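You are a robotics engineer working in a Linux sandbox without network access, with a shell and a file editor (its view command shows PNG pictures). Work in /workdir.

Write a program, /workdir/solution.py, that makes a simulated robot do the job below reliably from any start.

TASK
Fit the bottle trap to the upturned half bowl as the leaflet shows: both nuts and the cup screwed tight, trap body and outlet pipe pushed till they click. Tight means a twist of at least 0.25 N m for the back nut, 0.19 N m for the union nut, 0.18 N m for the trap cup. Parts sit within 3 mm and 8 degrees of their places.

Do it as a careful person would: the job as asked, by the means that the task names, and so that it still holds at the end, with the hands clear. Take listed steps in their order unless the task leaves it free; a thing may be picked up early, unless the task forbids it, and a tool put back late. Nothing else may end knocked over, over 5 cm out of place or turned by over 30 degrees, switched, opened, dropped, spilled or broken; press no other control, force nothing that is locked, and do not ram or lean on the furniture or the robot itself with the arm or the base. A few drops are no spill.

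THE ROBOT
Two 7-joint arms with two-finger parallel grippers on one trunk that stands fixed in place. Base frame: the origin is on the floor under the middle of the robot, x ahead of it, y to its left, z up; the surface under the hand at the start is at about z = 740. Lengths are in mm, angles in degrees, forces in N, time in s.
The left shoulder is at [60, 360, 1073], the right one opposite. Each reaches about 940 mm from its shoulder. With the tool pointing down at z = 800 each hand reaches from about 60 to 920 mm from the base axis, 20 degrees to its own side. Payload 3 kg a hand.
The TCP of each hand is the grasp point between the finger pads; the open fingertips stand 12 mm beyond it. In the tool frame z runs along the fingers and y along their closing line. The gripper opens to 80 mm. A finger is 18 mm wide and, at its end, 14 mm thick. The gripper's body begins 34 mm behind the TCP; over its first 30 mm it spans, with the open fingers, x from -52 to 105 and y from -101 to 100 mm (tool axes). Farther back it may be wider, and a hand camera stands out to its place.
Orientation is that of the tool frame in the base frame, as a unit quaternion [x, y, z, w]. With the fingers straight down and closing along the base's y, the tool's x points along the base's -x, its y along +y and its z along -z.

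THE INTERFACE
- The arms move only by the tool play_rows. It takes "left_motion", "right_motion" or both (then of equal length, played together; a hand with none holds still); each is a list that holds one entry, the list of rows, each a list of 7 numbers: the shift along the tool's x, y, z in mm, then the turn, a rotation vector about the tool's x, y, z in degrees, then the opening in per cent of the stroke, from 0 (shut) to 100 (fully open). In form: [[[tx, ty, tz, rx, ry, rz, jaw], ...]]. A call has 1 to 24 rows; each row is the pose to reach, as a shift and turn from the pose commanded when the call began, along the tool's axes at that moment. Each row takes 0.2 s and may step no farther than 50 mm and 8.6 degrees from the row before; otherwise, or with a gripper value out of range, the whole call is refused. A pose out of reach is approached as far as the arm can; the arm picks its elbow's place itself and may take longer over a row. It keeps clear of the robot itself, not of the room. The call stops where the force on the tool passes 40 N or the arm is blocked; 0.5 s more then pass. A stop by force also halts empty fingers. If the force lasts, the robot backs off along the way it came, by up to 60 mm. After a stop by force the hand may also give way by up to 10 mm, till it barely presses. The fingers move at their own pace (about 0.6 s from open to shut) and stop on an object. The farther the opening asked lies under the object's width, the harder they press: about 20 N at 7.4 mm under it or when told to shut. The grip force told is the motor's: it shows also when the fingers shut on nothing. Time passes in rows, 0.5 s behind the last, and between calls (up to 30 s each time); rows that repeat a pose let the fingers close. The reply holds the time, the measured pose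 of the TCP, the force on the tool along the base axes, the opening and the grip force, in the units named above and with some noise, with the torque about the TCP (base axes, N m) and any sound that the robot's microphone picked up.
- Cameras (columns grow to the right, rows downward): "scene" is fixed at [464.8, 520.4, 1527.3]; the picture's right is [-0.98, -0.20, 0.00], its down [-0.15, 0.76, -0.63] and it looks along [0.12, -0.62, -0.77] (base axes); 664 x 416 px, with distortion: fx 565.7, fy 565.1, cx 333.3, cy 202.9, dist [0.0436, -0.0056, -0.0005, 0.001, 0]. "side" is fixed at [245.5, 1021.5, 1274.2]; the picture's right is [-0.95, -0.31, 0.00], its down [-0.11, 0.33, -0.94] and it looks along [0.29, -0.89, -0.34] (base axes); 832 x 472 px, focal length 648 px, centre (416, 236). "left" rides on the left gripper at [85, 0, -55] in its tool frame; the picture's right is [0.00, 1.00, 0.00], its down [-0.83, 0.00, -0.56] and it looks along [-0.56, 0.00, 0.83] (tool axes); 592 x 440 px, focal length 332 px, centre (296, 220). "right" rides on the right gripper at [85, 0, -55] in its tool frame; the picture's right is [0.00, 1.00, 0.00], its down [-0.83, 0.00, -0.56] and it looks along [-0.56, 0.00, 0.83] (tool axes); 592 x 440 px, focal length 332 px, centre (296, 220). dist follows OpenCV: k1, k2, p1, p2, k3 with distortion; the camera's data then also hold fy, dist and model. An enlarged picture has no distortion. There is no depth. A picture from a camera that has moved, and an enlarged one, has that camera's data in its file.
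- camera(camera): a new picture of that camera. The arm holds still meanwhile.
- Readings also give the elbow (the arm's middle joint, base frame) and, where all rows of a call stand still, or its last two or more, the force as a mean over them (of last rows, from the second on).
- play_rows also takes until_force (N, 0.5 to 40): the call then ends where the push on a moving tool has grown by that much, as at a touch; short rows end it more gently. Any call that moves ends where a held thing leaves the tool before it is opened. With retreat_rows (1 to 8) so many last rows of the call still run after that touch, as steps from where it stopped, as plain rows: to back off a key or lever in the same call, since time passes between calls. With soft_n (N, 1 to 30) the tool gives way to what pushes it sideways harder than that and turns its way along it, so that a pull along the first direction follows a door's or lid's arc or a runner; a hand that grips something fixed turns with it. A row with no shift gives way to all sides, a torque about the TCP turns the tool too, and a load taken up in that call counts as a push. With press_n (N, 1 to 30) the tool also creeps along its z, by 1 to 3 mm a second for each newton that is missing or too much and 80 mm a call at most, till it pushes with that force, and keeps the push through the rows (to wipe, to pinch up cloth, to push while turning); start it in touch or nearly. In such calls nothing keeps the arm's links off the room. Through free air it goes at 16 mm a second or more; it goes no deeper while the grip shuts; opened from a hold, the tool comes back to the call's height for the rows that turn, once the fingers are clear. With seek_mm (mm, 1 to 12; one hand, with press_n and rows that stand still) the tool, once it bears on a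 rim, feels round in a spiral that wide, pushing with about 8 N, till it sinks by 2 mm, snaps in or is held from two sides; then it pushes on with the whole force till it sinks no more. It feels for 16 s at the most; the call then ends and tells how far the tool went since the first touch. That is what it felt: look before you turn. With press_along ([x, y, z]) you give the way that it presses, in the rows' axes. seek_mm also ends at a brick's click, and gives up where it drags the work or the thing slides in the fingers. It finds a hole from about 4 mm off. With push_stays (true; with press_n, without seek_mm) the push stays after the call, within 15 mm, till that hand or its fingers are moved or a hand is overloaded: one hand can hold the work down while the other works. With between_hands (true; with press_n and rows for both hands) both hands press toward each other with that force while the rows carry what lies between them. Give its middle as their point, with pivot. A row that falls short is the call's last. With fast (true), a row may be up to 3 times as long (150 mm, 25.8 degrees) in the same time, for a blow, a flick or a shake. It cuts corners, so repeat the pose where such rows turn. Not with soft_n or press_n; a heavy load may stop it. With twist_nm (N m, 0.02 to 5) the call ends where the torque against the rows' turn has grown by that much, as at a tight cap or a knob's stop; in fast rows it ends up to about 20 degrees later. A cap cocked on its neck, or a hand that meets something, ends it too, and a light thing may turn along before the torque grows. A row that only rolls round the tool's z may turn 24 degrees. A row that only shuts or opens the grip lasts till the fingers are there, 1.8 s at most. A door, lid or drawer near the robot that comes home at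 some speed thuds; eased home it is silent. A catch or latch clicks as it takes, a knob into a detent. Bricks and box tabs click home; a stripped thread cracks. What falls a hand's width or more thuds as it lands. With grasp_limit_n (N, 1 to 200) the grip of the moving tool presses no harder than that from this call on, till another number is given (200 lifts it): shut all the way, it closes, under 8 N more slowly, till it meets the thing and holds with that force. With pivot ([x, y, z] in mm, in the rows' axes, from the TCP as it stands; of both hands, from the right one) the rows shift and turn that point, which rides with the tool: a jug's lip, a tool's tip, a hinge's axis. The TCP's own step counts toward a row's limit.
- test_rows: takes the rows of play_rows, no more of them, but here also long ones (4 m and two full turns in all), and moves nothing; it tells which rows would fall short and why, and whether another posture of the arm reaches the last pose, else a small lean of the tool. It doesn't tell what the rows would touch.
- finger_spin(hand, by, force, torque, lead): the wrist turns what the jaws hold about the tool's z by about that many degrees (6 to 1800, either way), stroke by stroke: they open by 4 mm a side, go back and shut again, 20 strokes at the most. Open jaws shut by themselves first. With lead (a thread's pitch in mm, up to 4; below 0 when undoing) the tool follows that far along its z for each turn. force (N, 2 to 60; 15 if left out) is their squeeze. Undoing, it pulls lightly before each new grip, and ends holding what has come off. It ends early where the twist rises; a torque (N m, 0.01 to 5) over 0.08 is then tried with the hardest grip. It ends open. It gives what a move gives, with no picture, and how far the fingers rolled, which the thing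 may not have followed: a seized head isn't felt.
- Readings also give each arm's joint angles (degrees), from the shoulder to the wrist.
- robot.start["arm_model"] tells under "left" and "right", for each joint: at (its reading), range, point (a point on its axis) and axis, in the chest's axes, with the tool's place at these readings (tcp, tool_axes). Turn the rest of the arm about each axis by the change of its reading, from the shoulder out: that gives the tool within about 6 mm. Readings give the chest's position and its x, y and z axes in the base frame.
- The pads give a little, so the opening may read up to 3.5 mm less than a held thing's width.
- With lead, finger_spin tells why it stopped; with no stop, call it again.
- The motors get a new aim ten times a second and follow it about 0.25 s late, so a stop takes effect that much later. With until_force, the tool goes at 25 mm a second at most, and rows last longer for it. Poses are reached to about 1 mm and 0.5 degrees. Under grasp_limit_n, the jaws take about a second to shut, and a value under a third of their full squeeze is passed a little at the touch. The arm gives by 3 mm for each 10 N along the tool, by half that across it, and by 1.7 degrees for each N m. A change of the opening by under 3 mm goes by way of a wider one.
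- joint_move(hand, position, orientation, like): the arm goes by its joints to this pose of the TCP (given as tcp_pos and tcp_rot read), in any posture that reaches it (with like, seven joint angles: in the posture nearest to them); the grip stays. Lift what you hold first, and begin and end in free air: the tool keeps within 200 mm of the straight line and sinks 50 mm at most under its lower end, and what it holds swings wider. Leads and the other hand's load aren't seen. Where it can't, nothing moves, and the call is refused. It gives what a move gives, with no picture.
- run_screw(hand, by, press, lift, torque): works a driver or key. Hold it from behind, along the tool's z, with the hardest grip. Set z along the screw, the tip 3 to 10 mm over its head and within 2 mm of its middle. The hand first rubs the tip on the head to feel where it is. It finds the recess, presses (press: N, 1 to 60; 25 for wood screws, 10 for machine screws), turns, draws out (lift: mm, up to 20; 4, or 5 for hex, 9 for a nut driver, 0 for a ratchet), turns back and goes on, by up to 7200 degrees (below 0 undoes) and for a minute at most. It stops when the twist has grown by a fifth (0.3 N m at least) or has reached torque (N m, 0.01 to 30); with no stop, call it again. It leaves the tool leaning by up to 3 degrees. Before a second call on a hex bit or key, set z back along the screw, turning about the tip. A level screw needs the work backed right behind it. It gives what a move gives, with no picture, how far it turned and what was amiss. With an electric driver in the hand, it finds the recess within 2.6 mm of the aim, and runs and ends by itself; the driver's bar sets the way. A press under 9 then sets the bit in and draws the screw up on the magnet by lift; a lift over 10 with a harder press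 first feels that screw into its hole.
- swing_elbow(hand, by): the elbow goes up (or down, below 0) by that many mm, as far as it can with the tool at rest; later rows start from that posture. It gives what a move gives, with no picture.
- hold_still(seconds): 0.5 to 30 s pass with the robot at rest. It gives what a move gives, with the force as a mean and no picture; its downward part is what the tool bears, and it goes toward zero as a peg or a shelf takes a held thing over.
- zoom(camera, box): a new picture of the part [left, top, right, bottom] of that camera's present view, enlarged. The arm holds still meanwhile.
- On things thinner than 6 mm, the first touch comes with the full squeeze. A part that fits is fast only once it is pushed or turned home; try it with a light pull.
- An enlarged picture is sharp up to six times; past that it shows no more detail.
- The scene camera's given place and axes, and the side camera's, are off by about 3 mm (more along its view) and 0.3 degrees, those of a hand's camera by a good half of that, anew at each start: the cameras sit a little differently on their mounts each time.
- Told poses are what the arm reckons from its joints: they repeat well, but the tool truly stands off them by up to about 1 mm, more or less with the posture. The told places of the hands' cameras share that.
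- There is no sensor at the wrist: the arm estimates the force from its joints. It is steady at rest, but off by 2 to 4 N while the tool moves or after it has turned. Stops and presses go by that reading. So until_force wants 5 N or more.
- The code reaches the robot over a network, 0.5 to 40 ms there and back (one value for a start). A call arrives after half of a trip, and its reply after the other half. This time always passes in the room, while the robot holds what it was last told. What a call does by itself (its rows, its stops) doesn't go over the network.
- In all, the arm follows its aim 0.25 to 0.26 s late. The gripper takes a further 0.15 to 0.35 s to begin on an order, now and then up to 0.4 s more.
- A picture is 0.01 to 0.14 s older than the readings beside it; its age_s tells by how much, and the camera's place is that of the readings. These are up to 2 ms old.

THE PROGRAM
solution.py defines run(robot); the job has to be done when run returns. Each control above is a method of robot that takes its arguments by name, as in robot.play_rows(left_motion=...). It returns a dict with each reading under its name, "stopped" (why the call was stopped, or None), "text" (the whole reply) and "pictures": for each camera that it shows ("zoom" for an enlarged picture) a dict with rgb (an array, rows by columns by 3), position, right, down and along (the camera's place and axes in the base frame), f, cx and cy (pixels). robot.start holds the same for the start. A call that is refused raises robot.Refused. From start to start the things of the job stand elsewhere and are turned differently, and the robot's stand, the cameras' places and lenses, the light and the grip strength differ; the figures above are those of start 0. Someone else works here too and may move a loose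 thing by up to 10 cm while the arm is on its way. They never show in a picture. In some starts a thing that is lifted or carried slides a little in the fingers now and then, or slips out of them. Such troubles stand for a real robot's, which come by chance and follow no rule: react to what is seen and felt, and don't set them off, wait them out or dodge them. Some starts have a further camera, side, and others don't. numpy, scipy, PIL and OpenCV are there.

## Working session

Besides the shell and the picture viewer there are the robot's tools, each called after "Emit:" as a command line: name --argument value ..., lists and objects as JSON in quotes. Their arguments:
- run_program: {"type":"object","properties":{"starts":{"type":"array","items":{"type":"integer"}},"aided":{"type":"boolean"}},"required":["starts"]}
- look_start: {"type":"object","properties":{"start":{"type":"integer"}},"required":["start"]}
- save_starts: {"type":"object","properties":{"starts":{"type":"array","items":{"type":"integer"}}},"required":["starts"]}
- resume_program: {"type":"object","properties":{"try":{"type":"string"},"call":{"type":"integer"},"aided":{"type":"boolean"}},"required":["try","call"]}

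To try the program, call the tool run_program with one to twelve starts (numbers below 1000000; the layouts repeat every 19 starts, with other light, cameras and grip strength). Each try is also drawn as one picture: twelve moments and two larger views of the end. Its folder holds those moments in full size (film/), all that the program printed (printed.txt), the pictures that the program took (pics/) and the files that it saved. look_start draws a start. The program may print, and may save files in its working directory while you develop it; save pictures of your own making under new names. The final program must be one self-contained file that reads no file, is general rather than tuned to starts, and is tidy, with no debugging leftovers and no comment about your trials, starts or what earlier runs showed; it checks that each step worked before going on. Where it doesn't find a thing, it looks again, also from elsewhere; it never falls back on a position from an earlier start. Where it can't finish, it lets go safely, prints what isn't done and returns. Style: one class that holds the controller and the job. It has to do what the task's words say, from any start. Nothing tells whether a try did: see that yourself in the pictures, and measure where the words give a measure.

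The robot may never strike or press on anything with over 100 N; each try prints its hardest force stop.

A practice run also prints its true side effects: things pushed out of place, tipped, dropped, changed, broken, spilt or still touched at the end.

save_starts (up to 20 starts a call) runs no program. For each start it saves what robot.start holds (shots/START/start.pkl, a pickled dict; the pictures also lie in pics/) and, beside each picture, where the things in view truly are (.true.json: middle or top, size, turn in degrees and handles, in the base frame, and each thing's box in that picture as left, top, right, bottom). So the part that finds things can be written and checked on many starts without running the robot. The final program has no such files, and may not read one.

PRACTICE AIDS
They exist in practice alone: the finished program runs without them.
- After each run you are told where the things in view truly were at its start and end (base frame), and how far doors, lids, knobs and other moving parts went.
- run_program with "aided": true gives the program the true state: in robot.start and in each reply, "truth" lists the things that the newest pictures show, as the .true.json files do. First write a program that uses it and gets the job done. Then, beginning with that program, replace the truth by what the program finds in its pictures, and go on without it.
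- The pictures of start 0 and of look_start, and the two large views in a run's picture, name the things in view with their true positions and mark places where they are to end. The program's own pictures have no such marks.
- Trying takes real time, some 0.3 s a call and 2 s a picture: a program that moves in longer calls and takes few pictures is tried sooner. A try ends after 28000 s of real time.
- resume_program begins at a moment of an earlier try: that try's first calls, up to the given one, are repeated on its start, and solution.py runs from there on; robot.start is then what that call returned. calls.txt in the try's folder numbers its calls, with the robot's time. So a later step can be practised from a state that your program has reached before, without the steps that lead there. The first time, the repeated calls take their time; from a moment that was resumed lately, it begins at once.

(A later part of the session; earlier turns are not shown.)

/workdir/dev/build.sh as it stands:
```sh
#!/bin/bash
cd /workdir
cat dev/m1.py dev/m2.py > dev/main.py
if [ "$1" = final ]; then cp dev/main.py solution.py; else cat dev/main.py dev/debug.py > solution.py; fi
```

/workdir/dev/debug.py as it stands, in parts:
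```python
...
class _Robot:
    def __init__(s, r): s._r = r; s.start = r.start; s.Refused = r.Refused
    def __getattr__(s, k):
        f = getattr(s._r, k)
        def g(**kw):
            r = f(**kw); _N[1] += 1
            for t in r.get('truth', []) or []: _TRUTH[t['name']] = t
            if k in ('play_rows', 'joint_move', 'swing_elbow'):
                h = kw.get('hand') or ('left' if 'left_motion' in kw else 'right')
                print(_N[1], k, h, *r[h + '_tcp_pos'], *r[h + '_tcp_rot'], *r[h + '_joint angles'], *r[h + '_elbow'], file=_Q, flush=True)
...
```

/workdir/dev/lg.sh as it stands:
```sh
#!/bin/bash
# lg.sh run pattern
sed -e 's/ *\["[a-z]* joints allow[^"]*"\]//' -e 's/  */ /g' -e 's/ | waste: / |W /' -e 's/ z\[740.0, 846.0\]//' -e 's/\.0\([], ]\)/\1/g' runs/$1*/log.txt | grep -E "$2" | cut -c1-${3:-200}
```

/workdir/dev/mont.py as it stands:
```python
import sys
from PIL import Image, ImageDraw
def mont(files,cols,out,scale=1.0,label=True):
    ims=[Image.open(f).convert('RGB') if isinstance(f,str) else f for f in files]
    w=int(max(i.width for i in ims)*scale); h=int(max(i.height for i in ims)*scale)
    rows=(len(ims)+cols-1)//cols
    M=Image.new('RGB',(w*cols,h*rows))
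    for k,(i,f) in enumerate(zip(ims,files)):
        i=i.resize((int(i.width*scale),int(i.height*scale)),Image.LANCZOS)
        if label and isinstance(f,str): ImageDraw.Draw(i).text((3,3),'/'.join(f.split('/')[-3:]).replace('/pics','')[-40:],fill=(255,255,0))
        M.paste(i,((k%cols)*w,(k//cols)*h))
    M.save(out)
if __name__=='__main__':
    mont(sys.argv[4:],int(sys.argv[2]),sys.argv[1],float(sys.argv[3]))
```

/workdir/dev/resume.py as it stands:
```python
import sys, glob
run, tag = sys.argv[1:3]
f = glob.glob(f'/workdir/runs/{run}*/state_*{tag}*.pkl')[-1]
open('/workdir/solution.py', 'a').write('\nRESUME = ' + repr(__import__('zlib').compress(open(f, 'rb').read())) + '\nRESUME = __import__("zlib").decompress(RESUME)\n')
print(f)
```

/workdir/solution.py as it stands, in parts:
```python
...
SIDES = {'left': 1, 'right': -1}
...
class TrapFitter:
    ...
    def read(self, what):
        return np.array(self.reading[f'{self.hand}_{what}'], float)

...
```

```bash
cd /workdir; sed -n 1,400p dev/m2.py
```

```text
def map_cells(points):
    cells = ((points[..., :2] - AREA[0]) / CELL).astype(int)
    return tuple(np.moveaxis(np.clip(cells, 0, ((AREA[1] - AREA[0]) / CELL).astype(int) - 1), -1, 0))


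def widened(heights, margin):
    """The height map grown sideways and upward by the margin."""
    reach = np.hypot(*np.meshgrid(*[around(margin, CELL)] * 2))
    return cv2.dilate(heights, (reach <= margin).astype(np.uint8)) + margin


def bowl_heights(pos, rot):
    """The height map of the bowl alone."""
    cells = np.moveaxis(np.indices(((AREA[1] - AREA[0]) / CELL).astype(int)), 0, -1)
    local = (AREA[0] + (cells + .5) * CELL - pos[:2]) @ rot[:2, :2]
    out = np.linalg.norm(np.maximum(abs(local) - [36, 86], 0), axis=-1)
    return np.interp(out, [30, 43, 52, 53], [BOWL_TOP + 1, TABLE + 9, TABLE + 3, 0]).astype(np.float32)


# ---------------------------------------------------------------- the hands

SIDES = {'left': 1, 'right': -1}
LENS = np.array([85.0, 0.0, -55.0])
FINGERTIP = 12
HAND_BOXES = [((-20, 20), (-102, 102), (-50, -34)), ((-30, 30), (-103, 103), (-105, -50)),
              ((-53, -28), (-42, 42), (-95, -55)), ((72, 114), (-16, 16), (-85, -49)),
              ((28, 80), (-10, 10), (-100, -68)), ((-48, 48), (-90, 48), (-200, -105))]


def tool(yaw, lean=0.0):
    """The tool's axes: the fingers point down, and the camera's side is raised by the lean."""
    return turn('z', yaw) @ turn('y', lean) @ np.diag([-1.0, 1.0, -1.0])


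def finger_boxes(opening):
    half = opening / 2
    return [box for s in (-1, 1) for box in (((-10, 10), (s * (half - .5), s * (half + 15)), (-9, FINGERTIP + .5)),
                                             ((-12, 12), (s * (half + 6), s * (half + 28)), (-36, -8)))]


@functools.lru_cache(maxsize=None)
def hand_points(opening):
    """Points on the outside of the hand, in the tool's frame."""
    points = []
    for box in HAND_BOXES + finger_boxes(opening):
        full = grid(*[np.linspace(a, b, int(abs(b - a) / 6) + 2) for a, b in box])
        points.append(full[((full == full.min(0)) | (full == full.max(0))).any(1)])
    return np.concatenate(points)


def shoulder(hand):
    return np.array([60.0, 360.0 * SIDES[hand], 1073.0])


def middle_yaw(hand, pos):
    """The yaw at which the wrist's last joint is in the middle of its range."""
    return heading(pos - shoulder(hand)) - 45 * SIDES[hand]


def ease(hand, pos, yaw, lean):
    """What the arm has to spare at a pose, in mm of reach or degrees of the wrist, whichever is less."""
    axis = tool(yaw, lean)[:, 2]
    wrist = pos - 207 * axis - shoulder(hand)
    stretch = np.hypot(np.linalg.norm(np.cross(wrist, axis)) - 88, wrist @ axis)
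    return min(705 - stretch, 155 - abs(wrap(yaw - middle_yaw(hand, pos))))


def strain(spare):
    """The cost of a pose with so much to spare."""
    return max(0, 30 - spare) + 1000 * (spare < 0)


def steps_between(a, b, step=42.0):
    """Poses (position, yaw, lean) from a to b that the arm may take in one row each."""
    count = int(max(np.linalg.norm(b[0] - a[0]) / step, np.hypot(b[1] - a[1], b[2] - a[2]) / 7.2)) + 1
    return [tuple(x + (y - x) * k / count for x, y in zip(a, b)) for k in range(1, count + 1)]


# ---------------------------------------------------------------- the job

THREADS = {
    BACK_NUT: dict(tight=.25, start=17, degrees=1450, lean=0, hold=16.5, short=0),
    UNION_NUT: dict(tight=.19, start=31, degrees=1200, lean=60, hold=15, short=3),
    CUP: dict(tight=.18, start=148, degrees=1000, lean=0, hold=36, short=0),
}
BITE = 11
FIRM = .22
CLICKING = (BODY, OUTLET)


class TrapFitter:
    """Controls the two arms, one at a time, and does the job.

    A step that goes wrong raises RuntimeError; a part that is not where it should be raises LookupError.
    """

    def __init__(self, robot):
        self.robot = robot
        self.reading = robot.start
        self.hand = 'right'
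        self.jaw = dict.fromkeys(SIDES, 100.0)
        self.mount = {hand: np.zeros(6) for hand in SIDES}
        self.white = {}
        self.clicked = False
        self.ground = np.zeros(((AREA[1] - AREA[0]) / CELL).astype(int), np.float32)
        self.bowl = None
        self.loose = {}
        self.fitted = {WASTE: 0.0}
        self.held = None
        self.done = []

    # ---- moving

    def read(self, what):
        return np.array(self.reading[f'{self.hand}_{what}'], float)

    def tcp(self):
        return self.read('tcp_pos'), Rotation.from_quat(self.read('tcp_rot')).as_matrix()

    def within_wrist(self, pos, yaw, lean):
        """The same pose, with the yaw counted so that going there doesn't wind the wrist past its stop."""
        middle = middle_yaw(self.hand, pos)
        return pos, middle + wrap(yaw - middle), lean

    def pose(self):
        pos, axes = self.tcp()
        return self.within_wrist(pos, heading(axes[:, 1]) - 90, heading([-axes[2, 2], axes[2, 0]]))

    def rows(self, poses):
        (pos, axes), rows, last = self.tcp(), [], np.zeros(3)
        for p, yaw, lean in poses:
            spin = Rotation.from_matrix(axes.T @ tool(yaw, lean)).as_rotvec(degrees=True)
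            last = min(spin, spin * (1 - 360 / max(np.linalg.norm(spin), 1)), key=lambda v: np.linalg.norm(v - last))
            rows.append([*map(float, axes.T @ (p - pos)), *map(float, last), self.jaw[self.hand]])
        return rows

    def send(self, rows, **options):
        """Plays the rows and tells whether they were stopped. Notes clicks and a part that slips out."""
        self.reading = self.robot.play_rows(**{f'{self.hand}_motion': [rows]}, **options)
        self.clicked |= any(word in self.reading['text'].partition('heard')[2] for word in ('snap', 'click'))
        if self.held and (self.read('gripper_force') < 3 or self.read('width') < self.held['width'] - 8):
            name, pos, _ = self.held['name'], *self.held_pose()
            self.held, self.loose[name] = None, (np.r_[pos[:2], TABLE], LEVEL)
            raise LookupError(f'the {name} slipped out of the fingers')
        return bool(self.reading['stopped'])

    def play(self, poses, **options):
        """Goes through the poses and tells whether the way was stopped or proved out of reach."""
        while not self.send(self.rows(poses[:24]), **options):
            if len(poses) <= 24 or self.miss(*poses[23]) > 8:
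                return len(poses) > 24
            poses = steps_between(self.pose(), poses[24], 47) + poses[25:]
        return True

    def move(self, pos, yaw, lean, step=42.0, rest=0, **options):
        """Goes straight to a pose and tells whether the way was stopped."""
        goal = self.within_wrist(pos, yaw, lean)
        return self.play(steps_between(self.pose(), goal, step) + [goal] * rest, **options)

    def miss(self, pos, yaw, lean):
        """How far the tool is from a pose, a degree counting as a millimetre."""
        here, axes = self.tcp()
        return max(np.linalg.norm(here - pos), np.degrees(Rotation.from_matrix(axes.T @ tool(yaw, lean)).magnitude()))

    def arrive(self, pos, yaw, lean, within=2.0):
        for _ in range(4):
            if self.miss(pos, yaw, lean) < within or self.move(pos, yaw, lean, rest=2):
                break
        if self.miss(pos, yaw, lean) > within + 1.5:
            raise RuntimeError(f'the {self.hand} hand did not get to {np.round(pos)}')

    def rise(self, by):
        pos, yaw, lean = self.pose()
        start = steps_between((pos, yaw, lean), (pos + UP * min(by, 16), yaw, lean), 8.5)
        self.play(start + steps_between(start[-1], (pos + UP * by, yaw, lean)))

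    def route(self, start, goal):
        """The corners of a way from start to goal that passes over all that stands between."""
        points = hand_points(80)
        if self.held:
            points = np.vstack([points, surface(PARTS[self.held['name']]['pieces'], 6)[0] @ self.held['rot'].T
                                + self.held['pos']])
        heights = widened(np.maximum(self.obstacles(), TABLE + 85), 18)
        poses = [start] + steps_between(start, goal, 30)
        needed = []
        for pos, yaw, lean in poses:
            offsets = points @ tool(yaw, lean).T
            needed.append((heights[map_cells(pos + offsets)] - offsets[:, 2]).max())
        needed = ndimage.maximum_filter1d(needed, 3)
        needed = np.minimum(np.maximum.accumulate(needed), np.maximum.accumulate(needed[::-1])[::-1])
        return [(np.r_[pos[:2], max(pos[2], z)], yaw, lean) for (pos, yaw, lean), z in zip(poses, needed)] + [goal]

    def fly(self, pos, yaw, lean):
        """Goes to a pose over whatever is in the way and tells whether it got there."""
        here, goal = self.pose(), self.within_wrist(pos, yaw, lean)
        corners, poses = self.route(here, goal), []
        for k, (a, b) in enumerate(zip([here] + corners, corners)):
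            if np.linalg.norm(b[0] - a[0]) > .5 or abs(b[1] - a[1]) + abs(b[2] - a[2]) > .5:
                upright = k in (0, len(corners) - 1)
                poses += [a] * (upright and k > 0) + steps_between(a, b, 47) + [b] * (k == 0)
        return not self.play(poses + [goal] * 2) and self.miss(*goal) < 8

    def unwind(self):
        """Goes high over the table and there brings the arm back to its plain posture, with the elbow up."""
        side, (_, yaw, lean) = SIDES[self.hand], self.pose()
        home = np.array([560.0, 240.0 * side, 1130.0])
        middle = middle_yaw(self.hand, home)
        self.fly(home, middle + np.clip(yaw - middle, -100, 100), lean * bool(self.held))
        if self.read('tcp_pos')[2] < 1080:
            raise RuntimeError(f'the {self.hand} arm is stuck')
        like = [-side * heading(home - shoulder(self.hand)), 5, 0, 110, 0, 65, side * (self.pose()[1] - middle) - 45]
        self.reading = self.robot.joint_move(hand=self.hand, position=self.reading[f'{self.hand}_tcp_pos'],
                                             orientation=self.reading[f'{self.hand}_tcp_rot'], like=list(map(float, like)))

    def travel(self, pos, yaw, lean):
        """Goes to a pose and comes to rest there. The arm's posture drifts with use and is reset when need be."""
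        if abs(self.read('joint angles')[2]) > 70 or not self.fly(pos, yaw, lean):
            self.unwind()
            if not self.fly(pos, yaw, lean):
                raise RuntimeError(f'the {self.hand} hand did not get to {np.round(pos)}')
        self.arrive(pos, yaw, lean)

    def reaches(self, *poses):
        """Asks the robot whether the hand can go through these poses."""
        corners = [self.pose()]
        for pose in poses:
            steps = steps_between(corners[-1], self.within_wrist(*pose), 400)
            corners += steps[::-12][::-1]
        return 'fall short' not in self.robot.test_rows(**{f'{self.hand}_motion': [self.rows(corners[1:])]})['text']

    def set_jaws(self, opening):
        self.jaw[self.hand] = float(min(100, opening / .8))
        self.send([[0, 0, 0, 0, 0, 0, self.jaw[self.hand]]] * 3)

    def park(self):
        self.travel(np.array([330.0, 520.0 * SIDES[self.hand], 1100.0]), 0, 0)

    def use(self, hand):
        if hand != self.hand:
            self.park()
            self.hand = hand

    # ---- what stands where

    def stack_model(self, only=None):
        """The waste with all that is fitted to it; with only, just that part counts and the rest may hide it."""
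        pieces = {name: [(x0 + SOCKET_OFFSET * (name == OUTLET), z0 + height, outline)
                         for x0, z0, outline in PARTS[name]['pieces']]
                  for name, height in self.fitted.items()}
        return dict(pieces=[p for name in pieces if only in (None, name) for p in pieces[name]],
                    blockers=[p for name in pieces if only not in (None, name) for p in pieces[name]], marks=[])

    def stack_top(self):
        return self.bowl[0] + UP * max(height + PARTS[name]['height'] for name, height in self.fitted.items())

    def seat(self, name):
        """Where the part's foot belongs."""
        return self.bowl[0] + self.bowl[1] @ [SOCKET_OFFSET * (name == OUTLET), 0, PARTS[name]['seat']]

    def held_pose(self):
        pos, axes = self.tcp()
        return pos + axes @ self.held['pos'], axes @ self.held['rot']

    def obstacles(self, without=None):
        """The height map of the room, the bowl with its stack, and the loose parts."""
        heights = self.ground.copy()
        things = [(PARTS[name]['pieces'], *pose) for name, pose in self.loose.items() if name != without]
        if self.bowl:
            heights = np.maximum(heights, bowl_heights(*self.bowl))
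            things.append((self.stack_model()['pieces'], *self.bowl))
        for pieces, pos, rot in things:
            points = pos + surface(pieces)[0] @ rot.T
            np.maximum.at(heights, map_cells(points), points[:, 2].astype(np.float32))
        return heights

    # ---- looking

    def camera_at(self, pos, axes):
        """An empty view of the hand's camera, for working out what it would see from a pose of the tool."""
        start = self.robot.start
        view = make_view(dict(start['pictures'][self.hand], rgb=np.zeros_like(start['pictures'][self.hand]['rgb'])))
        in_tool = Rotation.from_quat(start[f'{self.hand}_tcp_rot']).as_matrix().T @ view['axes']
        return dict(view, eye=pos + axes @ LENS, axes=axes @ in_tool)

    def mask_hand(self, view, pos, axes, held=True):
        """Takes the pixels out of use that show the fingers or the part in them."""
        for box in finger_boxes(self.read('width')):
            corners = np.clip(project(view, pos + grid(*box) @ axes.T), -9000, 9000).astype(np.int32)
            cv2.fillConvexPoly(view['free'], cv2.convexHull(corners), 0)
        if held and self.held:
            points = surface(PARTS[self.held['name']]['pieces'], 2)[0] @ self.held['rot'].T + self.held['pos']
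            points = pos + points @ axes.T
            sizes = 2 * view['f'] / np.linalg.norm(points - view['eye'], axis=1)
            for pixel, size in zip(np.clip(project(view, points), -9000, 9000).astype(int).tolist(), sizes):
                cv2.circle(view['free'], pixel, int(size), 0, -1)
        return view

    def mounted(self, view):
        """The view with the camera where calibration has found it to be."""
        (eye, axes), mount = view['told'], self.mount[view['hand']]
        return dict(view, eye=eye + axes @ mount[:3], axes=axes @ Rotation.from_rotvec(mount[3:], True).as_matrix(),
                    white=self.white.get(view['hand']))

    def look(self, points=None, margin=0.0, held=True):
        """A picture from the hand's camera, enlarged to the points and a margin round them if given."""
        pos, axes = self.tcp()
        if points is None:
            picture = self.robot.camera(camera=self.hand)['pictures'][self.hand]
        else:
            camera = self.camera_at(pos, axes)
            size = np.array(camera['free'].shape[::-1])
            pixels = project(camera, np.reshape(points, (-1, 1, 3)) + circle(margin, 12)).reshape(-1, 2)
            box = size * np.clip((np.ptp(pixels, axis=0) / size).max(), 1 / 6, 1)
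            corner = np.clip((pixels.min(0) + pixels.max(0) - box) / 2, 0, size - box)
            picture = self.robot.zoom(camera=self.hand, box=[int(x) for x in (*corner, *(corner + box))])['pictures']['zoom']
        view = make_view(picture)
        view = self.mounted(dict(view, hand=self.hand, told=(pos + axes @ LENS, view['axes'])))
        return self.mask_hand(view, pos, axes, held)

    def viewpoints(self, point, distance, ahead=0.0):
        """Poses in reach with the point that far beyond the TCP and that far toward the camera, by yaw."""
        poses = []
        for yaw in middle_yaw(self.hand, point) + around(130, 10):
            for lean in (0, 12, -12, 25, -25):
                pos = point - tool(yaw, lean) @ [ahead, 0, distance]
                if ease(self.hand, pos, yaw, lean) > 15:
                    poses.append((pos, yaw, lean))
                    break
        if not poses:
            raise RuntimeError(f'the {self.hand} hand cannot look at {np.round(point)}')
        return poses

    def go_to_see(self, point, distance, ahead=0.0, turned=0.0):
        """Brings the camera over a point, with a yaw that is turned from the present one by about that much."""
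        yaw = self.pose()[1]
        self.travel(*min(self.viewpoints(point, distance, ahead),
                         key=lambda pose: abs(abs(pose[1] - yaw) - turned) + 3 * abs(pose[2])))

    def take_survey(self):
        """Pictures of this hand's half of the table."""
        rows = [(380, 1000, 15), (480, 1000, 15), (580, 1000, 15), (680, 1000, 15), (765, 1028, -5)]
        inner, outer = {'left': (50, 230), 'right': (-150, -350)}[self.hand]
        lift = max(0, self.stack_top()[2] - 960) if self.bowl else 0
        self.jaw[self.hand], views = 100.0, []
        for y, (x, z, lean) in [(inner, row) for row in rows] + [(outer, row) for row in rows[::-1]]:
            if ease(self.hand, np.array([x, y, z + lift]), 0, lean) > 0:
                self.travel(np.array([x, y, z + lift], float), 0, lean)
                views.append(self.look())
        pixels = np.concatenate([view['rgb'][::4, ::4].reshape(-1, 3) for view in views])
        self.white.setdefault(self.hand, np.percentile(pixels, 90, axis=0))
        return [self.mounted(view) for view in views]

    def set_bowl(self, pos, rot):
        """Notes the bowl's pose, with its x along the short side that the outlet is to face."""
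        facing = heading(self.bowl[1][:, 0]) if self.bowl else -90
        self.bowl = np.r_[pos[:2], BOWL_TOP], turn('z', facing + wrap(heading(rot[:, 0]) - facing, 180))

    def calibrate(self):
        """Finds how the hand's camera really sits, from views of the waste from all round."""
        model, height, sights = self.stack_model(), PARTS[WASTE]['height'], []
        settings = [(45, 0), (105, -30), (45, 45), (105, 30), (45, -15), (80, 45)]
        for k, (distance, ahead) in enumerate(settings):
            poses = self.viewpoints(self.stack_top(), distance, ahead)
            self.travel(*poses[round(k * (len(poses) - 1) / (len(settings) - 1))])
            view = self.look([self.bowl[0], self.stack_top()], 42)
            found = locate(model, view, *self.bowl, 13, [6, 6, 6, 0, 0, 0])
            if found['score'] > .45:
                sights.append((*view['told'], view['axes'].T @ (found['pos'] + UP * height - view['eye'])))
        if len(sights) < 4:
            raise RuntimeError(f'the {self.hand} camera did not make out the waste')

        def errors(x):
            out = [x[:3] / 2.5, x[3:6] / .2, [(x[8] - BOWL_TOP - height) / .4, x[9] / .01]]
            for eye, axes, seen in sights:
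                ray = axes @ Rotation.from_rotvec(x[3:6], True).apply(seen) * (1 + x[9])
                gap = eye + axes @ x[:3] + ray - x[6:9]
                out.append((gap - .75 * ray * (gap @ ray) / (ray @ ray)) / .15)
            return np.concatenate(out)

        best = least_squares(errors, np.r_[np.zeros(6), self.stack_top(), 0], loss='soft_l1').x
        self.mount[self.hand] = best[:6]
        self.set_bowl(best[6:9], self.bowl[1])

    def survey(self):
        """Finds the bowl, calibrates both cameras, finds the parts and maps the rest of the table."""
        views, bowls = [], []
        for hand in SIDES:
            self.use(hand)
            own = self.take_survey()
            bowls += standing(WASTE, own, edge_plan(own, AREA, 2.0), AREA, [BOWL_TOP], 2.0)
            views += own
        merit, *bowl = max(bowls, key=lambda place: place[0])
        if merit < .04:
            raise RuntimeError('the bowl was not found')
        self.set_bowl(*bowl)
        for hand in reversed(SIDES):
            self.use(hand)
            self.calibrate()
        views = [self.mounted(view) for view in views]
```

```bash
cd /workdir; sed -n 400,790p dev/m2.py
```

```text
        views = [self.mounted(view) for view in views]
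        self.note_places(ORDER, views, AREA, lambda name: [REST_TOP if name in RINGS else TABLE])
        heights, known = height_map(views), self.obstacles()
        self.ground = np.where((heights < TABLE + 8) | (widened(known, 9) > TABLE), 0, heights).astype(np.float32)

    def note_places(self, names, views, box, floors):
        """Notes where the named parts stand in the views, the surest first and never two in one place."""
        plan = edge_plan(views, box)
        places = [(name, *place) for name in names for place in standing(name, views, plan, box, floors(name))]
        for name in names:
            self.loose.pop(name, None)
        for name, merit, pos, rot in sorted(places, key=lambda place: -place[1]):
            taken = [p + r @ [x0, 0, 0] for other, (p, r) in self.loose.items() for x0, _, _ in PARTS[other]['pieces']]
            taken += [self.bowl[0] + self.bowl[1] @ [x0, 0, 0] for x0, _, _ in self.stack_model()['pieces']]
            if merit > .14 and name not in self.loose and all(np.linalg.norm((pos - p)[:2]) > 28 for p in taken):
                self.loose[name] = pos, turn('z', rest_heading(plan, box, pos)) if pos[2] == REST_TOP else rot

    def search(self, name):
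        """Looks for a part round where it last was, then over the whole table."""
        def floors(_):
            return [TABLE, BOWL_TOP] + [REST_TOP] * (name in RINGS)

        if name in self.loose:
            middle, views = np.r_[self.loose.pop(name)[0][:2], TABLE], []
            self.use(max(SIDES, key=lambda hand: (hand == self.hand) * 100 - np.linalg.norm(middle - shoulder(hand))))
            self.jaw[self.hand] = 100.0
            inward = turn('z', heading(shoulder(self.hand) - middle))
            for offset in ((0, 70, 0), (90, 50, 0), (90, -50, 0), (0, -70, 0)):
                self.go_to_see(middle + inward @ offset, 230, -30)
                views.append(self.look())
            self.note_places([name], views, middle[:2] + [[-190, -190], [190, 190]], floors)
        if name not in self.loose:
            views = self.take_survey()
            self.use(next(hand for hand in SIDES if hand != self.hand))
            self.note_places([name], views + self.take_survey(), AREA, floors)
        if name not in self.loose:
            raise RuntimeError(f'the {name} was not found')

    def measure_bowl(self):
        """Measures the bowl's place and heading by its pads; looks farther if it has been moved."""
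        for distance, span, turned in ((110, 15, 0), (110, 15, 90), (200, 120, 0), (200, 120, 90)):
            self.go_to_see(self.stack_top(), max(distance - (self.stack_top()[2] - 900) / 2, 90), 50, turned)
            view, model = self.look(), dict(pieces=[], blockers=self.stack_model()['pieces'], marks=PADS)
            shifts = grid(around(span, 2), around(span, 2), [0])
            turns = [turn('z', a) @ self.bowl[1] for a in around(45, 2.5)]
            scores = np.array([match(model, [view], self.bowl[0], rot, shifts, 1.5) for rot in turns])
            k, i = np.unravel_index(scores.argmax(), scores.shape)
            found = fit(model, [view], self.bowl[0] + shifts[i], turns[k], [3, 3, .3, 0, 0, 3], windows=(2.5, 1.5, 1, .6))
            if found['score'] > .7 and found['seen'] > .3:
                return self.set_bowl(found['pos'], found['rot'])
        raise RuntimeError('the bowl was not found again')

    def measure_mouth(self, name):
        """Measures the mouth that a part goes to and tells how far it is from where it was thought to be."""
        onto = PARTS[name]['onto']
        height = self.fitted[onto] + PARTS[onto]['height']
        view = self.look(np.r_[self.seat(name)[:2], BOWL_TOP + height] - np.outer([0, 20], UP), 38)
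        model = dict(self.stack_model(only=onto), above=height - 18)
        if onto == BODY:
            own = model['pieces'].pop(name == OUTLET)
            model = dict(model, pieces=[own], blockers=model['blockers'] + model['pieces'])
        found = locate(model, view, *self.bowl, 10, [3, 3, 2, 0, 0, 0])
        return found['pos'] - self.bowl[0] if found['score'] > .5 and found['seen'] > .4 else None

    def measure_held(self):
        """Measures how the part sits in the fingers, where it may have slid or tipped."""
        name, (tcp, axes), (pos, rot) = self.held['name'], self.tcp(), self.held_pose()
        view = self.look(middles(name, pos, rot), PARTS[name]['radius'] + 14, held=False)
        found = in_fingers(name, view, pos, rot, tcp, axes)
        if found['score'] > .45:
            self.held.update(pos=axes.T @ (found['pos'] - tcp), rot=axes.T @ found['rot'])

    # ---- taking a part

    @staticmethod
    def grip_point(name, pos, yaw, lean):
        """Where the TCP goes to take the part that stands at pos."""
        part, axes = PARTS[name], tool(yaw, lean)
        lowest = REST_TOP - 4 if pos[2] == REST_TOP else pos[2] + .3
        tips = max(pos[2] + part['tips'], lowest + 9 * abs(axes[2, 0]))
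        touch = np.clip(pos[2] + part['height'] - tips, 0, 2 * FINGERTIP) / 2
        return np.r_[pos[:2], tips + touch] - axes[:, 2] * (FINGERTIP + touch / axes[2, 2])

    def placings(self, name, hand, offset, lean, yaws):
        """The (strain, yaw) pairs for bringing a part to its seat; offset is its foot in the tool's frame."""
        seat = self.seat(name)
        over = np.r_[seat[:2], self.stack_top()[2] + 25]
        if name in (CUP_SEAL, OUTLET):
            yaws = [yaw for yaw in yaws if abs(wrap(yaw - heading(self.bowl[1][:, 0]), 180)) < 30]
        return [(strain(min(ease(hand, p - tool(yaw, lean) @ offset, yaw, lean) for p in (seat, over))), yaw)
                for yaw in yaws]

    def grasps(self, name):
        """The ways to take a part and bring it to its seat, the roomiest and easiest first."""
        pos, rot = self.loose[name]
        turns = np.arange(-180, 180, 10.0)
        heights = self.obstacles(without=name)
        if pos[2] == REST_TOP:
            turns = [a for a in turns if abs(wrap(a, 180)) < 35 or abs(a) == 90]
            heights[heights < REST_TOP + 9] = 0
        elif name == BODY:
            turns = [a for a in np.arange(-180, 180, 5.0) if abs(wrap(a, 180)) <= 25]
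        heights[heights < pos[2] + 4] = 0
        margins = (2, 5, 9, 13, 17, 21)
        maps, points, ways = [widened(heights, m) for m in margins], hand_points(PARTS[name]['width'] + 12), []
        for lean, a in itertools.product((0, 10, 20, 30, -10, -20), turns):
            yaw = heading(rot[:, 0]) + a
            tcp = self.grip_point(name, pos, yaw, lean)
            spots = tcp + points @ tool(yaw, lean).T
            room = max([0] + [m for m, grown in zip(margins, maps) if (spots[:, 2] > grown[map_cells(spots)]).all()])
            cost = .8 * abs(lean) + 3 * (21 - room) + 100 * (room < 9) + 300 * (room < 5) + 500 * (room < 2)
            cost += .4 * abs(wrap(a, 180)) * (name == BODY) + 10 * (pos[2] == REST_TOP and abs(a) != 90)
            ends = [heading(self.bowl[1][:, 0]) + a] if name == BODY else np.arange(-180, 180, 15.0)
            for hand in SIDES:
                taking = strain(min(ease(hand, tcp + UP * up, yaw, lean) for up in (0, 110)))
                if taking < 1000:
                    placing, end = min(self.placings(name, hand, tool(yaw, lean).T @ (pos - tcp), lean, ends))
                    ways.append((cost + taking + placing + 8 * (hand != self.hand) + .02 * abs(
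                        wrap(yaw - middle_yaw(hand, tcp))), hand, yaw, lean))
        return sorted(way for way in ways if way[0] < 1000)

    def pick(self, name):
        part = PARTS[name]
        pos, rot = self.loose[name]
        for _, hand, yaw, lean in self.grasps(name)[:8]:
            self.use(hand)
            tcp = self.grip_point(name, pos, yaw, lean)
            over = np.r_[tcp[:2], max(pos[2] + part['height'] + 50, TABLE + 115)]
            if self.reaches((over, yaw, lean), (tcp, yaw, lean)):
                break
        else:
            raise RuntimeError(f'no hand can get at the {name}')
        self.jaw[hand] = min(100.0, (part['width'] + 12) / .8)
        self.travel(over, yaw, lean)
        view = self.look(middles(name, pos, rot), part['radius'] + 10)
        found = locate(model_of(name), view, pos, rot, 6, [3, 3, 1, 0, 0, 4 * (name == BODY)])
        if found['score'] * likeness(name, colour_of(name, [view], found['pos'], found['rot'])) < .35:
            raise LookupError(f'the {name} is no longer where it was')
        yaw += wrap(heading(found['rot'][:, 0]) - heading(rot[:, 0]))
        pos, rot = self.loose[name] = np.r_[found['pos'][:2], pos[2]], found['rot']
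        tcp = self.grip_point(name, pos, yaw, lean)
        self.arrive(np.r_[tcp[:2], pos[2] + part['height'] + FINGERTIP + 6], yaw, lean, .4)
        if self.lower(tcp, yaw, lean) > 3:
            self.rise(60)
            raise LookupError(f'the fingers met something on their way to the {name}')
        self.set_jaws(0)
        if abs(self.read('width') + 1 - part['width']) > 4:
            self.set_jaws(part['width'] + 12)
            self.rise(60)
            raise LookupError(f'the fingers did not get hold of the {name}')
        tcp, axes = self.tcp()
        del self.loose[name]
        self.held = dict(name=name, pos=axes.T @ (pos - tcp) * [1, 0, 1], rot=axes.T @ rot, width=self.read('width'),
                         origin=(pos, rot))
        self.rise(30)

    # ---- fitting a part

    def lower(self, pos, yaw, lean, step=5.0):
        """Goes down to a pose, feeling for a touch, and tells how far over it the tool has stayed."""
        stop = np.inf
        for _ in range(6):
            stopped = self.move(pos, yaw, lean, step, rest=1, until_force=7)
            short = self.read('tcp_pos')[2] - pos[2]
            if not stopped or short < .7 or abs(short - stop) < .8:
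                break
            stop = short
        return short

    def upright_turn(self, name):
        """The yaw and lean at which the held part stands as it is to be fitted."""
        axis = self.held['rot'][:, 2]
        lean = heading([-axis[2], axis[0]])
        if name == BODY:
            return heading(self.bowl[1][:, 0]) - heading(tool(0, lean) @ self.held['rot'][:, 0]), lean
        yaw = self.pose()[1]
        ways = self.placings(name, self.hand, self.held['pos'], lean, yaw + around(180, 10))
        return min(ways, key=lambda way: way[0] + .05 * abs(self.within_wrist(self.seat(name), way[1], 0)[1] - yaw))[1], lean

    def aim(self, name):
        """Measures the held part and the mouth that it goes to; gives the pose at which the part is seated."""
        yaw, lean = self.upright_turn(name)
        axes, onto = tool(yaw, lean), PARTS[name]['onto']
        mouth = np.r_[self.seat(name)[:2], BOWL_TOP + self.fitted[onto] + PARTS[onto]['height']]
        over = np.r_[mouth[:2], self.stack_top()[2] + 20] - axes @ self.held['pos']

        def cost(offset):
            pos = over + turn('z', yaw) @ offset
            view = self.mask_hand(self.camera_at(pos, axes), pos, axes)
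            return (strain(ease(self.hand, pos, yaw, lean)) + np.linalg.norm(offset) / 8
                    - 100 * is_free(view, mouth + circle(26, 36)).mean())

        self.travel(over + turn('z', yaw) @ min(grid([0, 25, 45], [-60, 0, 60], [0]), key=cost), yaw, lean)
        self.measure_held()
        shift = self.measure_mouth(name)
        if shift is None:
            self.measure_bowl()
            return None
        self.set_bowl(self.bowl[0] + shift * (name != OUTLET), self.bowl[1])
        yaw, lean = self.upright_turn(name)
        foot = self.seat(name) + shift * (1 if name == OUTLET else UP)
        return foot - tool(yaw, lean) @ self.held['pos'], yaw, lean, mouth[2] - self.seat(name)[2]

    def insert(self, name):
        """Lowers the held part to where it is let go, and tells whether it got there."""
        aimed = self.aim(name)
        if not aimed:
            return False
        seated, yaw, lean, depth = aimed
        clear = self.stack_top()[2] - self.seat(name)[2] + 20
        self.arrive(seated + UP * clear, yaw, lean)
        self.arrive(seated + UP * (depth + 2.5), yaw, lean, .25)
        drop = PARTS[name]['drop']
        if name == UNION_NUT:
            palm = 34 / np.cos(np.radians(lean)) - 20 * abs(np.tan(np.radians(lean)))
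            drop = max(drop - 8, self.stack_top()[2] + 3 - palm - seated[2])
        self.clicked = False
        short = self.lower(seated + UP * max(drop, depth - 4), yaw, lean, 1.5)
        if short < 1.5 and drop < depth - 4:
            short = self.lower(seated + UP * drop, yaw, lean, 4)
        short = self.read('tcp_pos')[2] - seated[2] - drop
        if name in CLICKING and short < depth - 3:
            for force in (10, 18, 26):
                if not self.clicked:
                    self.press(force)
            if self.clicked:
                return True
        elif short < 2:
            return True
        self.rise(seated[2] + clear - self.read('tcp_pos')[2])
        return False

    def press(self, force, **options):
        down = [float(x) for x in -self.tcp()[1][2]]
        self.send([[0, 0, 0, 0, 0, 0, self.jaw[self.hand]]] * 8, press_n=force, press_along=down, **options)

    def let_go(self):
        width, self.held = self.held['width'], None
        self.set_jaws(width + 11)

    def put(self, name):
        if not any(self.insert(name) for _ in range(4)):
            raise RuntimeError(f'the {name} would not go on')
        self.let_go()
        self.fitted[name] = THREADS[name]['start'] if name in THREADS else PARTS[name]['seat']
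        self.rise(self.stack_top()[2] + 30 - self.read('tcp_pos')[2])

    def height_over_seat(self, name):
        """Looks how far over its expected height a fitted part sits; None if it isn't seen on the stack."""
        for turned in (0, 100, 100):
            self.go_to_see(np.r_[self.seat(name)[:2], self.stack_top()[2]], 55, 5, turned)
            top = np.r_[self.seat(name)[:2], BOWL_TOP + self.fitted[name] + PARTS[name]['height']]
            socket = self.bowl[1][:, 0] * SOCKET_OFFSET * (name == BODY)
            view = self.look([top - UP * min(40, PARTS[name]['height']), top + 15 * UP, top + socket], 40)
            model, shifts = self.stack_model(only=name), grid(around(3, 1), around(3, 1), np.arange(-8, 30, 1))
            start = self.bowl[0] + shifts[match(model, [view], *self.bowl, shifts).argmax()]
            found = fit(model, [view], start, self.bowl[1], [2, 2, 3, 0, 0, 3 * (name == BODY)])
            if found['score'] > .5:
                if name in THREADS or name == BODY:
                    self.set_bowl(found['pos'], found['rot'])
                return found['pos'][2] - BOWL_TOP
        return None

    # ---- screwing

    def wrench_pose(self, name, yaw, back=0.0):
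        thread = THREADS[name]
        middle = self.bowl[0] + UP * (self.fitted[name] + thread['hold'])
        return middle - tool(yaw, thread['lean'])[:, 2] * (thread['short'] + back), yaw, thread['lean']

    def wrench_range(self, name, hand):
        """The highest and the lowest yaw of this hand's strokes."""
        middle, sideways = middle_yaw(hand, self.bowl[0]), THREADS[name]['lean'] > 0
        yaws = middle - SIDES[hand] * np.arange(25, 111, 5) if sideways else middle + around(80, 5)
        yaws = [yaw for yaw in yaws if ease(hand, *self.wrench_pose(name, yaw)) > 10]
        return (max(yaws), min(yaws)) if yaws else (0, 0)

    def swing(self, name, yaw, **options):
        """Takes the hand round the stack to a yaw."""
        here = self.pose()
        steps = steps_between((here[0], here[1], 0), (here[0], yaw, 0))
        return self.play([self.wrench_pose(name, step[1]) for step in steps + steps[-1:]], **options)

    def stroke(self, name, start, degrees):
        """Takes hold at a yaw and turns clockwise; gives how far it turned, and the twist that it let go of."""
        self.swing(name, start)
        self.arrive(*self.wrench_pose(name, start), .8)
        self.set_jaws(0)
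        if abs(self.read('width') + 1 - PARTS[name]['width']) > 5:
            self.set_jaws(80)
            raise RuntimeError(f'the fingers did not get hold of the {name}')
        options = dict(press_n=8, twist_nm=.4) if degrees > 25 else dict(press_n=11)
        self.swing(name, start - degrees, press_along=[float(x) for x in -self.tcp()[1][2]], **options)
        turned, twist = start - self.pose()[1], self.read('wrist_torque')[2]
        self.set_jaws(PARTS[name]['width'] + 11)
        return turned, twist - self.read('wrist_torque')[2]

    def tighten(self, name, yaw, twist):
        """Goes on in short bites till the twist has clearly passed what is asked; gives up if it runs free."""
        twists = [twist]
        while sum(max(0, t - THREADS[name]['tight']) for t in twists) < .25:
            twists.append(self.stroke(name, yaw, BITE)[1])
            if len(twists) > 8 or (len(twists) > 2 and max(twists[-3:]) < FIRM):
                return False
        return True

    def screw(self, name):
        """Runs a nut or the cup down its thread and tightens it."""
        thread, seat = THREADS[name], PARTS[name]['seat']
        hand = max(SIDES, key=lambda h: np.ptp(self.wrench_range(name, h)) + 15 * (h == self.hand))
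        if hand != self.hand:
            self.use(hand)
            self.height_over_seat(name)
        first, last = self.wrench_range(name, hand)
        entry, back = (first + last) / 2, 70 * (thread['lean'] > 0)
        self.jaw[hand] = (PARTS[name]['width'] + 11) / .8
        if back:
            self.unwind()
            self.travel(self.wrench_pose(name, entry, back)[0] + 130 * UP, entry, 0)
        self.travel(*self.wrench_pose(name, entry, back))
        self.move(*self.wrench_pose(name, entry), step=15)
        total, tight = 0.0, False
        for _ in range(50):
            left = thread['degrees'] - total
            asked = np.clip(left - 15, BITE if left > -90 else 45, first - last)
            turned, twist = self.stroke(name, first, asked)
            total += turned * (twist < FIRM or asked > 25)
            self.fitted[name] = np.interp(total, [0, thread['degrees']], [thread['start'], seat])
            if twist < FIRM and (turned > asked - 5 or turned > 60):
                continue
            if back or total < thread['degrees'] - 70:
                if -self.stroke(name, entry, -BITE)[1] < FIRM:
                    total += self.stroke(name, entry, -2 * BITE)[0] - BITE
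                    continue
                twist = 0
            tight = self.tighten(name, first, twist)
            if tight:
                break
        self.swing(name, entry)
        self.move(*self.wrench_pose(name, entry, back), step=15)
        self.fitted[name] = seat
        self.rise(self.stack_top()[2] + 40 - self.read('tcp_pos')[2])
        if not tight:
            raise RuntimeError(f'the {name} did not come tight')

    # ---- the steps

    def fit_part(self, name):
        lost = name not in self.loose
        for _ in range(6):
            try:
                if lost:
                    self.search(name)
                self.pick(name)
                self.put(name)
                break
            except LookupError as trouble:
                print(f'{trouble}; looking for it')
                lost = True
        else:
            raise RuntimeError(f'the {name} could not be brought to its place')
        self.height_over_seat(name)
        if name in THREADS:
            self.screw(name)
            self.measure_bowl()
            self.height_over_seat(name)

    def stand_down(self):
        self.park()

    def work(self):
        try:
            self.survey()
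            for name in ORDER:
                self.fit_part(name)
                self.done.append(name)
        except (RuntimeError, LookupError, self.robot.Refused) as trouble:
            print(f'Stopped: {trouble}. Not done: {", ".join(name for name in ORDER if name not in self.done)}.')
        self.stand_down()


def run(robot):
    TrapFitter(robot).work()
```

```bash
cd /workdir; python - <<'E'
import re
p='dev/debug.py'; t=open(p).read()
t=t.replace("""    def __init__(s, r): s._r = r; s.start = r.start; s.Refused = r.Refused
""","""    def __init__(s, r):
        s._r = r; s.start = r.start; s.Refused = r.Refused
        if not all(h in r.start.get('pictures', {}) for h in SIDES):
            pics = {}
            for h in SIDES:
                x = r.camera(camera=h); pics[h] = x['pictures'][h]
            s.start = dict(x, pictures=pics)
""")
open(p,'w').write(t)
E
dev/build.sh; python dev/resume.py 031_start48 tailpiece; cat dev/exp4.py >> solution.py
```

```text
/workdir/runs/031_start48/state_278_tailpiece.pkl
```

Emit:
resume_program --try "031_start48" --call 278 --aided true

```text
start 48: the program crashed; ended at 493 s after 2 calls; force stops 0; side effects: none; picture: runs/035_start48/film.png
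truly, at the start (base frame, mm): upturned half bowl middle [650.0, 61.0, 793.0], turned -81.0 degrees; rubber washer middle [661.0, 254.0, 751.0], turned -89.0 degrees; fibre washer middle [751.0, 255.0, 750.0], turned -89.0 degrees; flanged seal middle [452.0, -36.0, 748.0], turned 57.0 degrees; flanged tailpiece middle [751.0, -95.0, 771.0], turned -165.0 degrees; dip tube middle [422.0, 39.0, 774.0], turned -60.0 degrees; cup seal middle [841.0, 256.0, 751.0], turned -89.0 degrees; back nut middle [428.0, 155.0, 747.0], turned 64.0 degrees; union nut middle [759.0, -212.0, 751.0], turned -89.0 degrees; trap body middle [644.0, -176.0, 777.0], turned -83.0 degrees; trap cup middle [511.0, -177.0, 764.0], turned 140.0 degrees; outlet pipe middle [426.0, -196.0, 777.0], turned -172.0 degrees; fine filter middle [457.0, -305.0, 769.0], turned -90.0 degrees; sump seal middle [555.0, -305.0, 751.0], turned -90.0 degrees; blue filter cartridge middle [595.0, 362.0, 782.0], turned -90.0 degrees; seal rest middle [555.0, -305.0, 744.0], turned -90.0 degrees
truly, at the end (base frame, mm): upturned half bowl middle [649.0, 63.0, 793.0], turned -81.0 degrees; rubber washer middle [649.0, 63.0, 812.0], turned -90.0 degrees; fibre washer middle [649.0, 64.0, 816.0], turned -90.0 degrees; flanged seal middle [649.0, 64.0, 845.0], turned 58.0 degrees; flanged tailpiece middle [649.0, 64.0, 879.0], turned -165.0 degrees; dip tube middle [422.0, 39.0, 774.0], turned -60.0 degrees; cup seal middle [840.0, 256.0, 751.0], turned -89.0 degrees; back nut middle [649.0, 63.0, 825.0], turned 53.0 degrees; union nut middle [759.0, -212.0, 751.0], turned -89.0 degrees; trap body middle [644.0, -176.0, 777.0], turned -83.0 degrees; trap cup middle [511.0, -177.0, 764.0], turned 140.0 degrees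; outlet pipe middle [426.0, -196.0, 777.0], turned -172.0 degrees; washer rest middle [749.0, 255.0, 744.0], turned -89.0 degrees; trap leaflet middle [952.0, -35.0, 873.0], turned -95.0 degrees; white filter cartridge middle [685.0, 362.0, 782.0], turned -90.0 degrees; blue filter cartridge middle [595.0, 362.0, 782.0], turned -90.0 degrees
Traceback (most recent call last):
  File "solution.py", line 1390, in run
    yaw = s.pose()[1]
          ~~~~~~^^
  File "solution.py", line 614, in pose
    pos, axes = self.tcp()
                ~~~~~~~~^^
  File "solution.py", line 606, in tcp
    return self.read('tcp_pos'), Rotation.from_quat(self.read('tcp_rot')).as_matrix()
           ~~~~~~~~~^^^^^^^^^^^
  File "solution.py", line 603, in read
    return np.array(self.reading[f'{self.hand}_{what}'], float)
                    ~~~~~~~~~~~~^^^^^^^^^^^^^^^^^^^^^^^
KeyError: 'right_tcp_pos'
```

```bash
cd /workdir; sed -i 's/s.start = dict(x, pictures=pics)/s.start = dict(r.start, pictures=pics)/' dev/debug.py; dev/build.sh; python dev/resume.py 031_start48 tailpiece; cat dev/exp4.py >> solution.py
```

```text
/workdir/runs/031_start48/state_278_tailpiece.pkl
```

Emit:
resume_program --try "031_start48" --call 278 --aided true

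```text
start 48: the program crashed; ended at 772 s after 175 calls; force stops 1, the hardest at 40 N; side effects: none; picture: runs/036_start48/film.png
truly, at the start (base frame, mm): upturned half bowl middle [650.0, 61.0, 793.0], turned -81.0 degrees; rubber washer middle [661.0, 254.0, 751.0], turned -89.0 degrees; fibre washer middle [751.0, 255.0, 750.0], turned -89.0 degrees; flanged seal middle [452.0, -36.0, 748.0], turned 57.0 degrees; flanged tailpiece middle [751.0, -95.0, 771.0], turned -165.0 degrees; dip tube middle [422.0, 39.0, 774.0], turned -60.0 degrees; cup seal middle [841.0, 256.0, 751.0], turned -89.0 degrees; back nut middle [428.0, 155.0, 747.0], turned 64.0 degrees; union nut middle [759.0, -212.0, 751.0], turned -89.0 degrees; trap body middle [644.0, -176.0, 777.0], turned -83.0 degrees; trap cup middle [511.0, -177.0, 764.0], turned 140.0 degrees; outlet pipe middle [426.0, -196.0, 777.0], turned -172.0 degrees; fine filter middle [457.0, -305.0, 769.0], turned -90.0 degrees; sump seal middle [555.0, -305.0, 751.0], turned -90.0 degrees; blue filter cartridge middle [595.0, 362.0, 782.0], turned -90.0 degrees; seal rest middle [555.0, -305.0, 744.0], turned -90.0 degrees
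truly, at the end (base frame, mm): upturned half bowl middle [648.0, 65.0, 793.0], turned 177.0 degrees; rubber washer middle [648.0, 66.0, 812.0], turned 169.0 degrees; fibre washer middle [649.0, 66.0, 816.0], turned 168.0 degrees; flanged seal middle [649.0, 66.0, 845.0], turned -41.0 degrees; flanged tailpiece middle [649.0, 66.0, 879.0], turned 94.0 degrees; dip tube middle [422.0, 39.0, 774.0], turned -60.0 degrees; cup seal middle [840.0, 256.0, 751.0], turned -89.0 degrees; back nut middle [648.0, 65.0, 825.0], turned -48.0 degrees; union nut middle [648.0, 65.0, 845.0], turned 149.0 degrees; trap body middle [644.0, -176.0, 777.0], turned -83.0 degrees; trap cup middle [511.0, -177.0, 764.0], turned 140.0 degrees; outlet pipe middle [426.0, -196.0, 777.0], turned -172.0 degrees; washer rest middle [749.0, 255.0, 744.0], turned -89.0 degrees; white filter cartridge middle [685.0, 362.0, 782.0], turned -90.0 degrees; blue filter cartridge middle [595.0, 362.0, 782.0], turned -90.0 degrees; trap leaflet middle [952.0, -35.0, 873.0], turned -95.0 degrees
Traceback (most recent call last):
  File "solution.py", line 1417, in run
    grip(first - 10); y = first - 10; r0 = rel(); t0 = s.read('wrist_torque')[2]
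    ~~~~^^^^^^^^^^^^
  File "solution.py", line 1407, in grip
    s.swing(name, yaw); s.arrive(*s.wrench_pose(name, yaw), .8); s.set_jaws(0)
                        ~~~~~~~~^^^^^^^^^^^^^^^^^^^^^^^^^^^^^^^
  File "solution.py", line 658, in arrive
    raise RuntimeError(f'the {self.hand} hand did not get to {np.round(pos)}')
RuntimeError: the left hand did not get to [647.  61. 852.]
```

```bash
cd /workdir; dev/lg.sh 036 'RES|rel|after|=====|!!|over seat' 600; dev/lg.sh 036 'press_n' 200 | head -5;  python dev/mont.py /tmp/m.png 2 1 runs/036*/shot_a.png runs/036*/shot_b.png
```

```text
[47 560.9] over seat union nut 0.27 bowl [648.31 63.66 810. ] union nut: [649, 63] z[841, 862] yaw -89 tilt 0 |W [649, 63] yaw -81 tilt 0
[51 572.3] over seat union nut 0.05 bowl [647.59 63.64 810. ] union nut: [649, 63] z[841, 862] yaw -89 tilt 0 |W [649, 63] yaw -81 tilt 0
[57 585.4] start rel -8.0
[116 710.7] after 1020 57.0
[116 710.7] ===== slow
[150 750.7] RES 23(13) 21(21) 22(30) r-8 b-92| 10(34) 21(19) 0(61) r-39 b-120| 0(4) 0(0) 0(-3) r-38 b176|
[154 754.7] call {'press_n': 11} [645.3, 63.2, 846.5] F [1, 2.2, -1.7] T -0.07 w 55.3 g 23.6 q7 59.4 stopped in row 2 (left hand): the force on the tool passed its limit at 40 N (the readings are from after the stop); the commanded pose is now the measured one ['left hand out of reach, approached as far as the arm can: row 1 (row 1: joint 5, 6 at its end (1 is at the shoulder); short by 0 mm and 1 degrees)', 'stops so far: 1, the hardest at 40 N', 'stop
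[168 768.3] RES back ['-3 T21 r-32', '-2 T-2 r-30', '-3 T7 r-28']
[168 768.3] ===== fast
[12 506.9] call {'press_n': 10} [648.9, 64.7, 900] F [-4.9, -4.1, 10.3] T -0.09 w 37.2 g 24.6 q7 -14.7 
[13 509] call {'press_n': 18} [649, 64.7, 899.9] F [-5.8, -4.3, 18.1] T -0.11 w 37.2 g 24 q7 -14.6 
[14 511.1] call {'press_n': 26} [649.7, 65.5, 895] F [-6.4, -4.1, 26.1] T -0.1 w 37.1 g 23.5 q7 -14.5 
[61 590.4] call {'press_n': 8} [646.2, 63, 857] F [4.1, -2.4, 4.7] T -0.16 w 55.4 g 24.1 q7 -22.5 
[66 601.6] call {'press_n': 8} [646.9, 62.1, 856.7] F [5.7, -2.1, 4.2] T -0.14 w 55.2 g 24.3 q7 -22.2 
```

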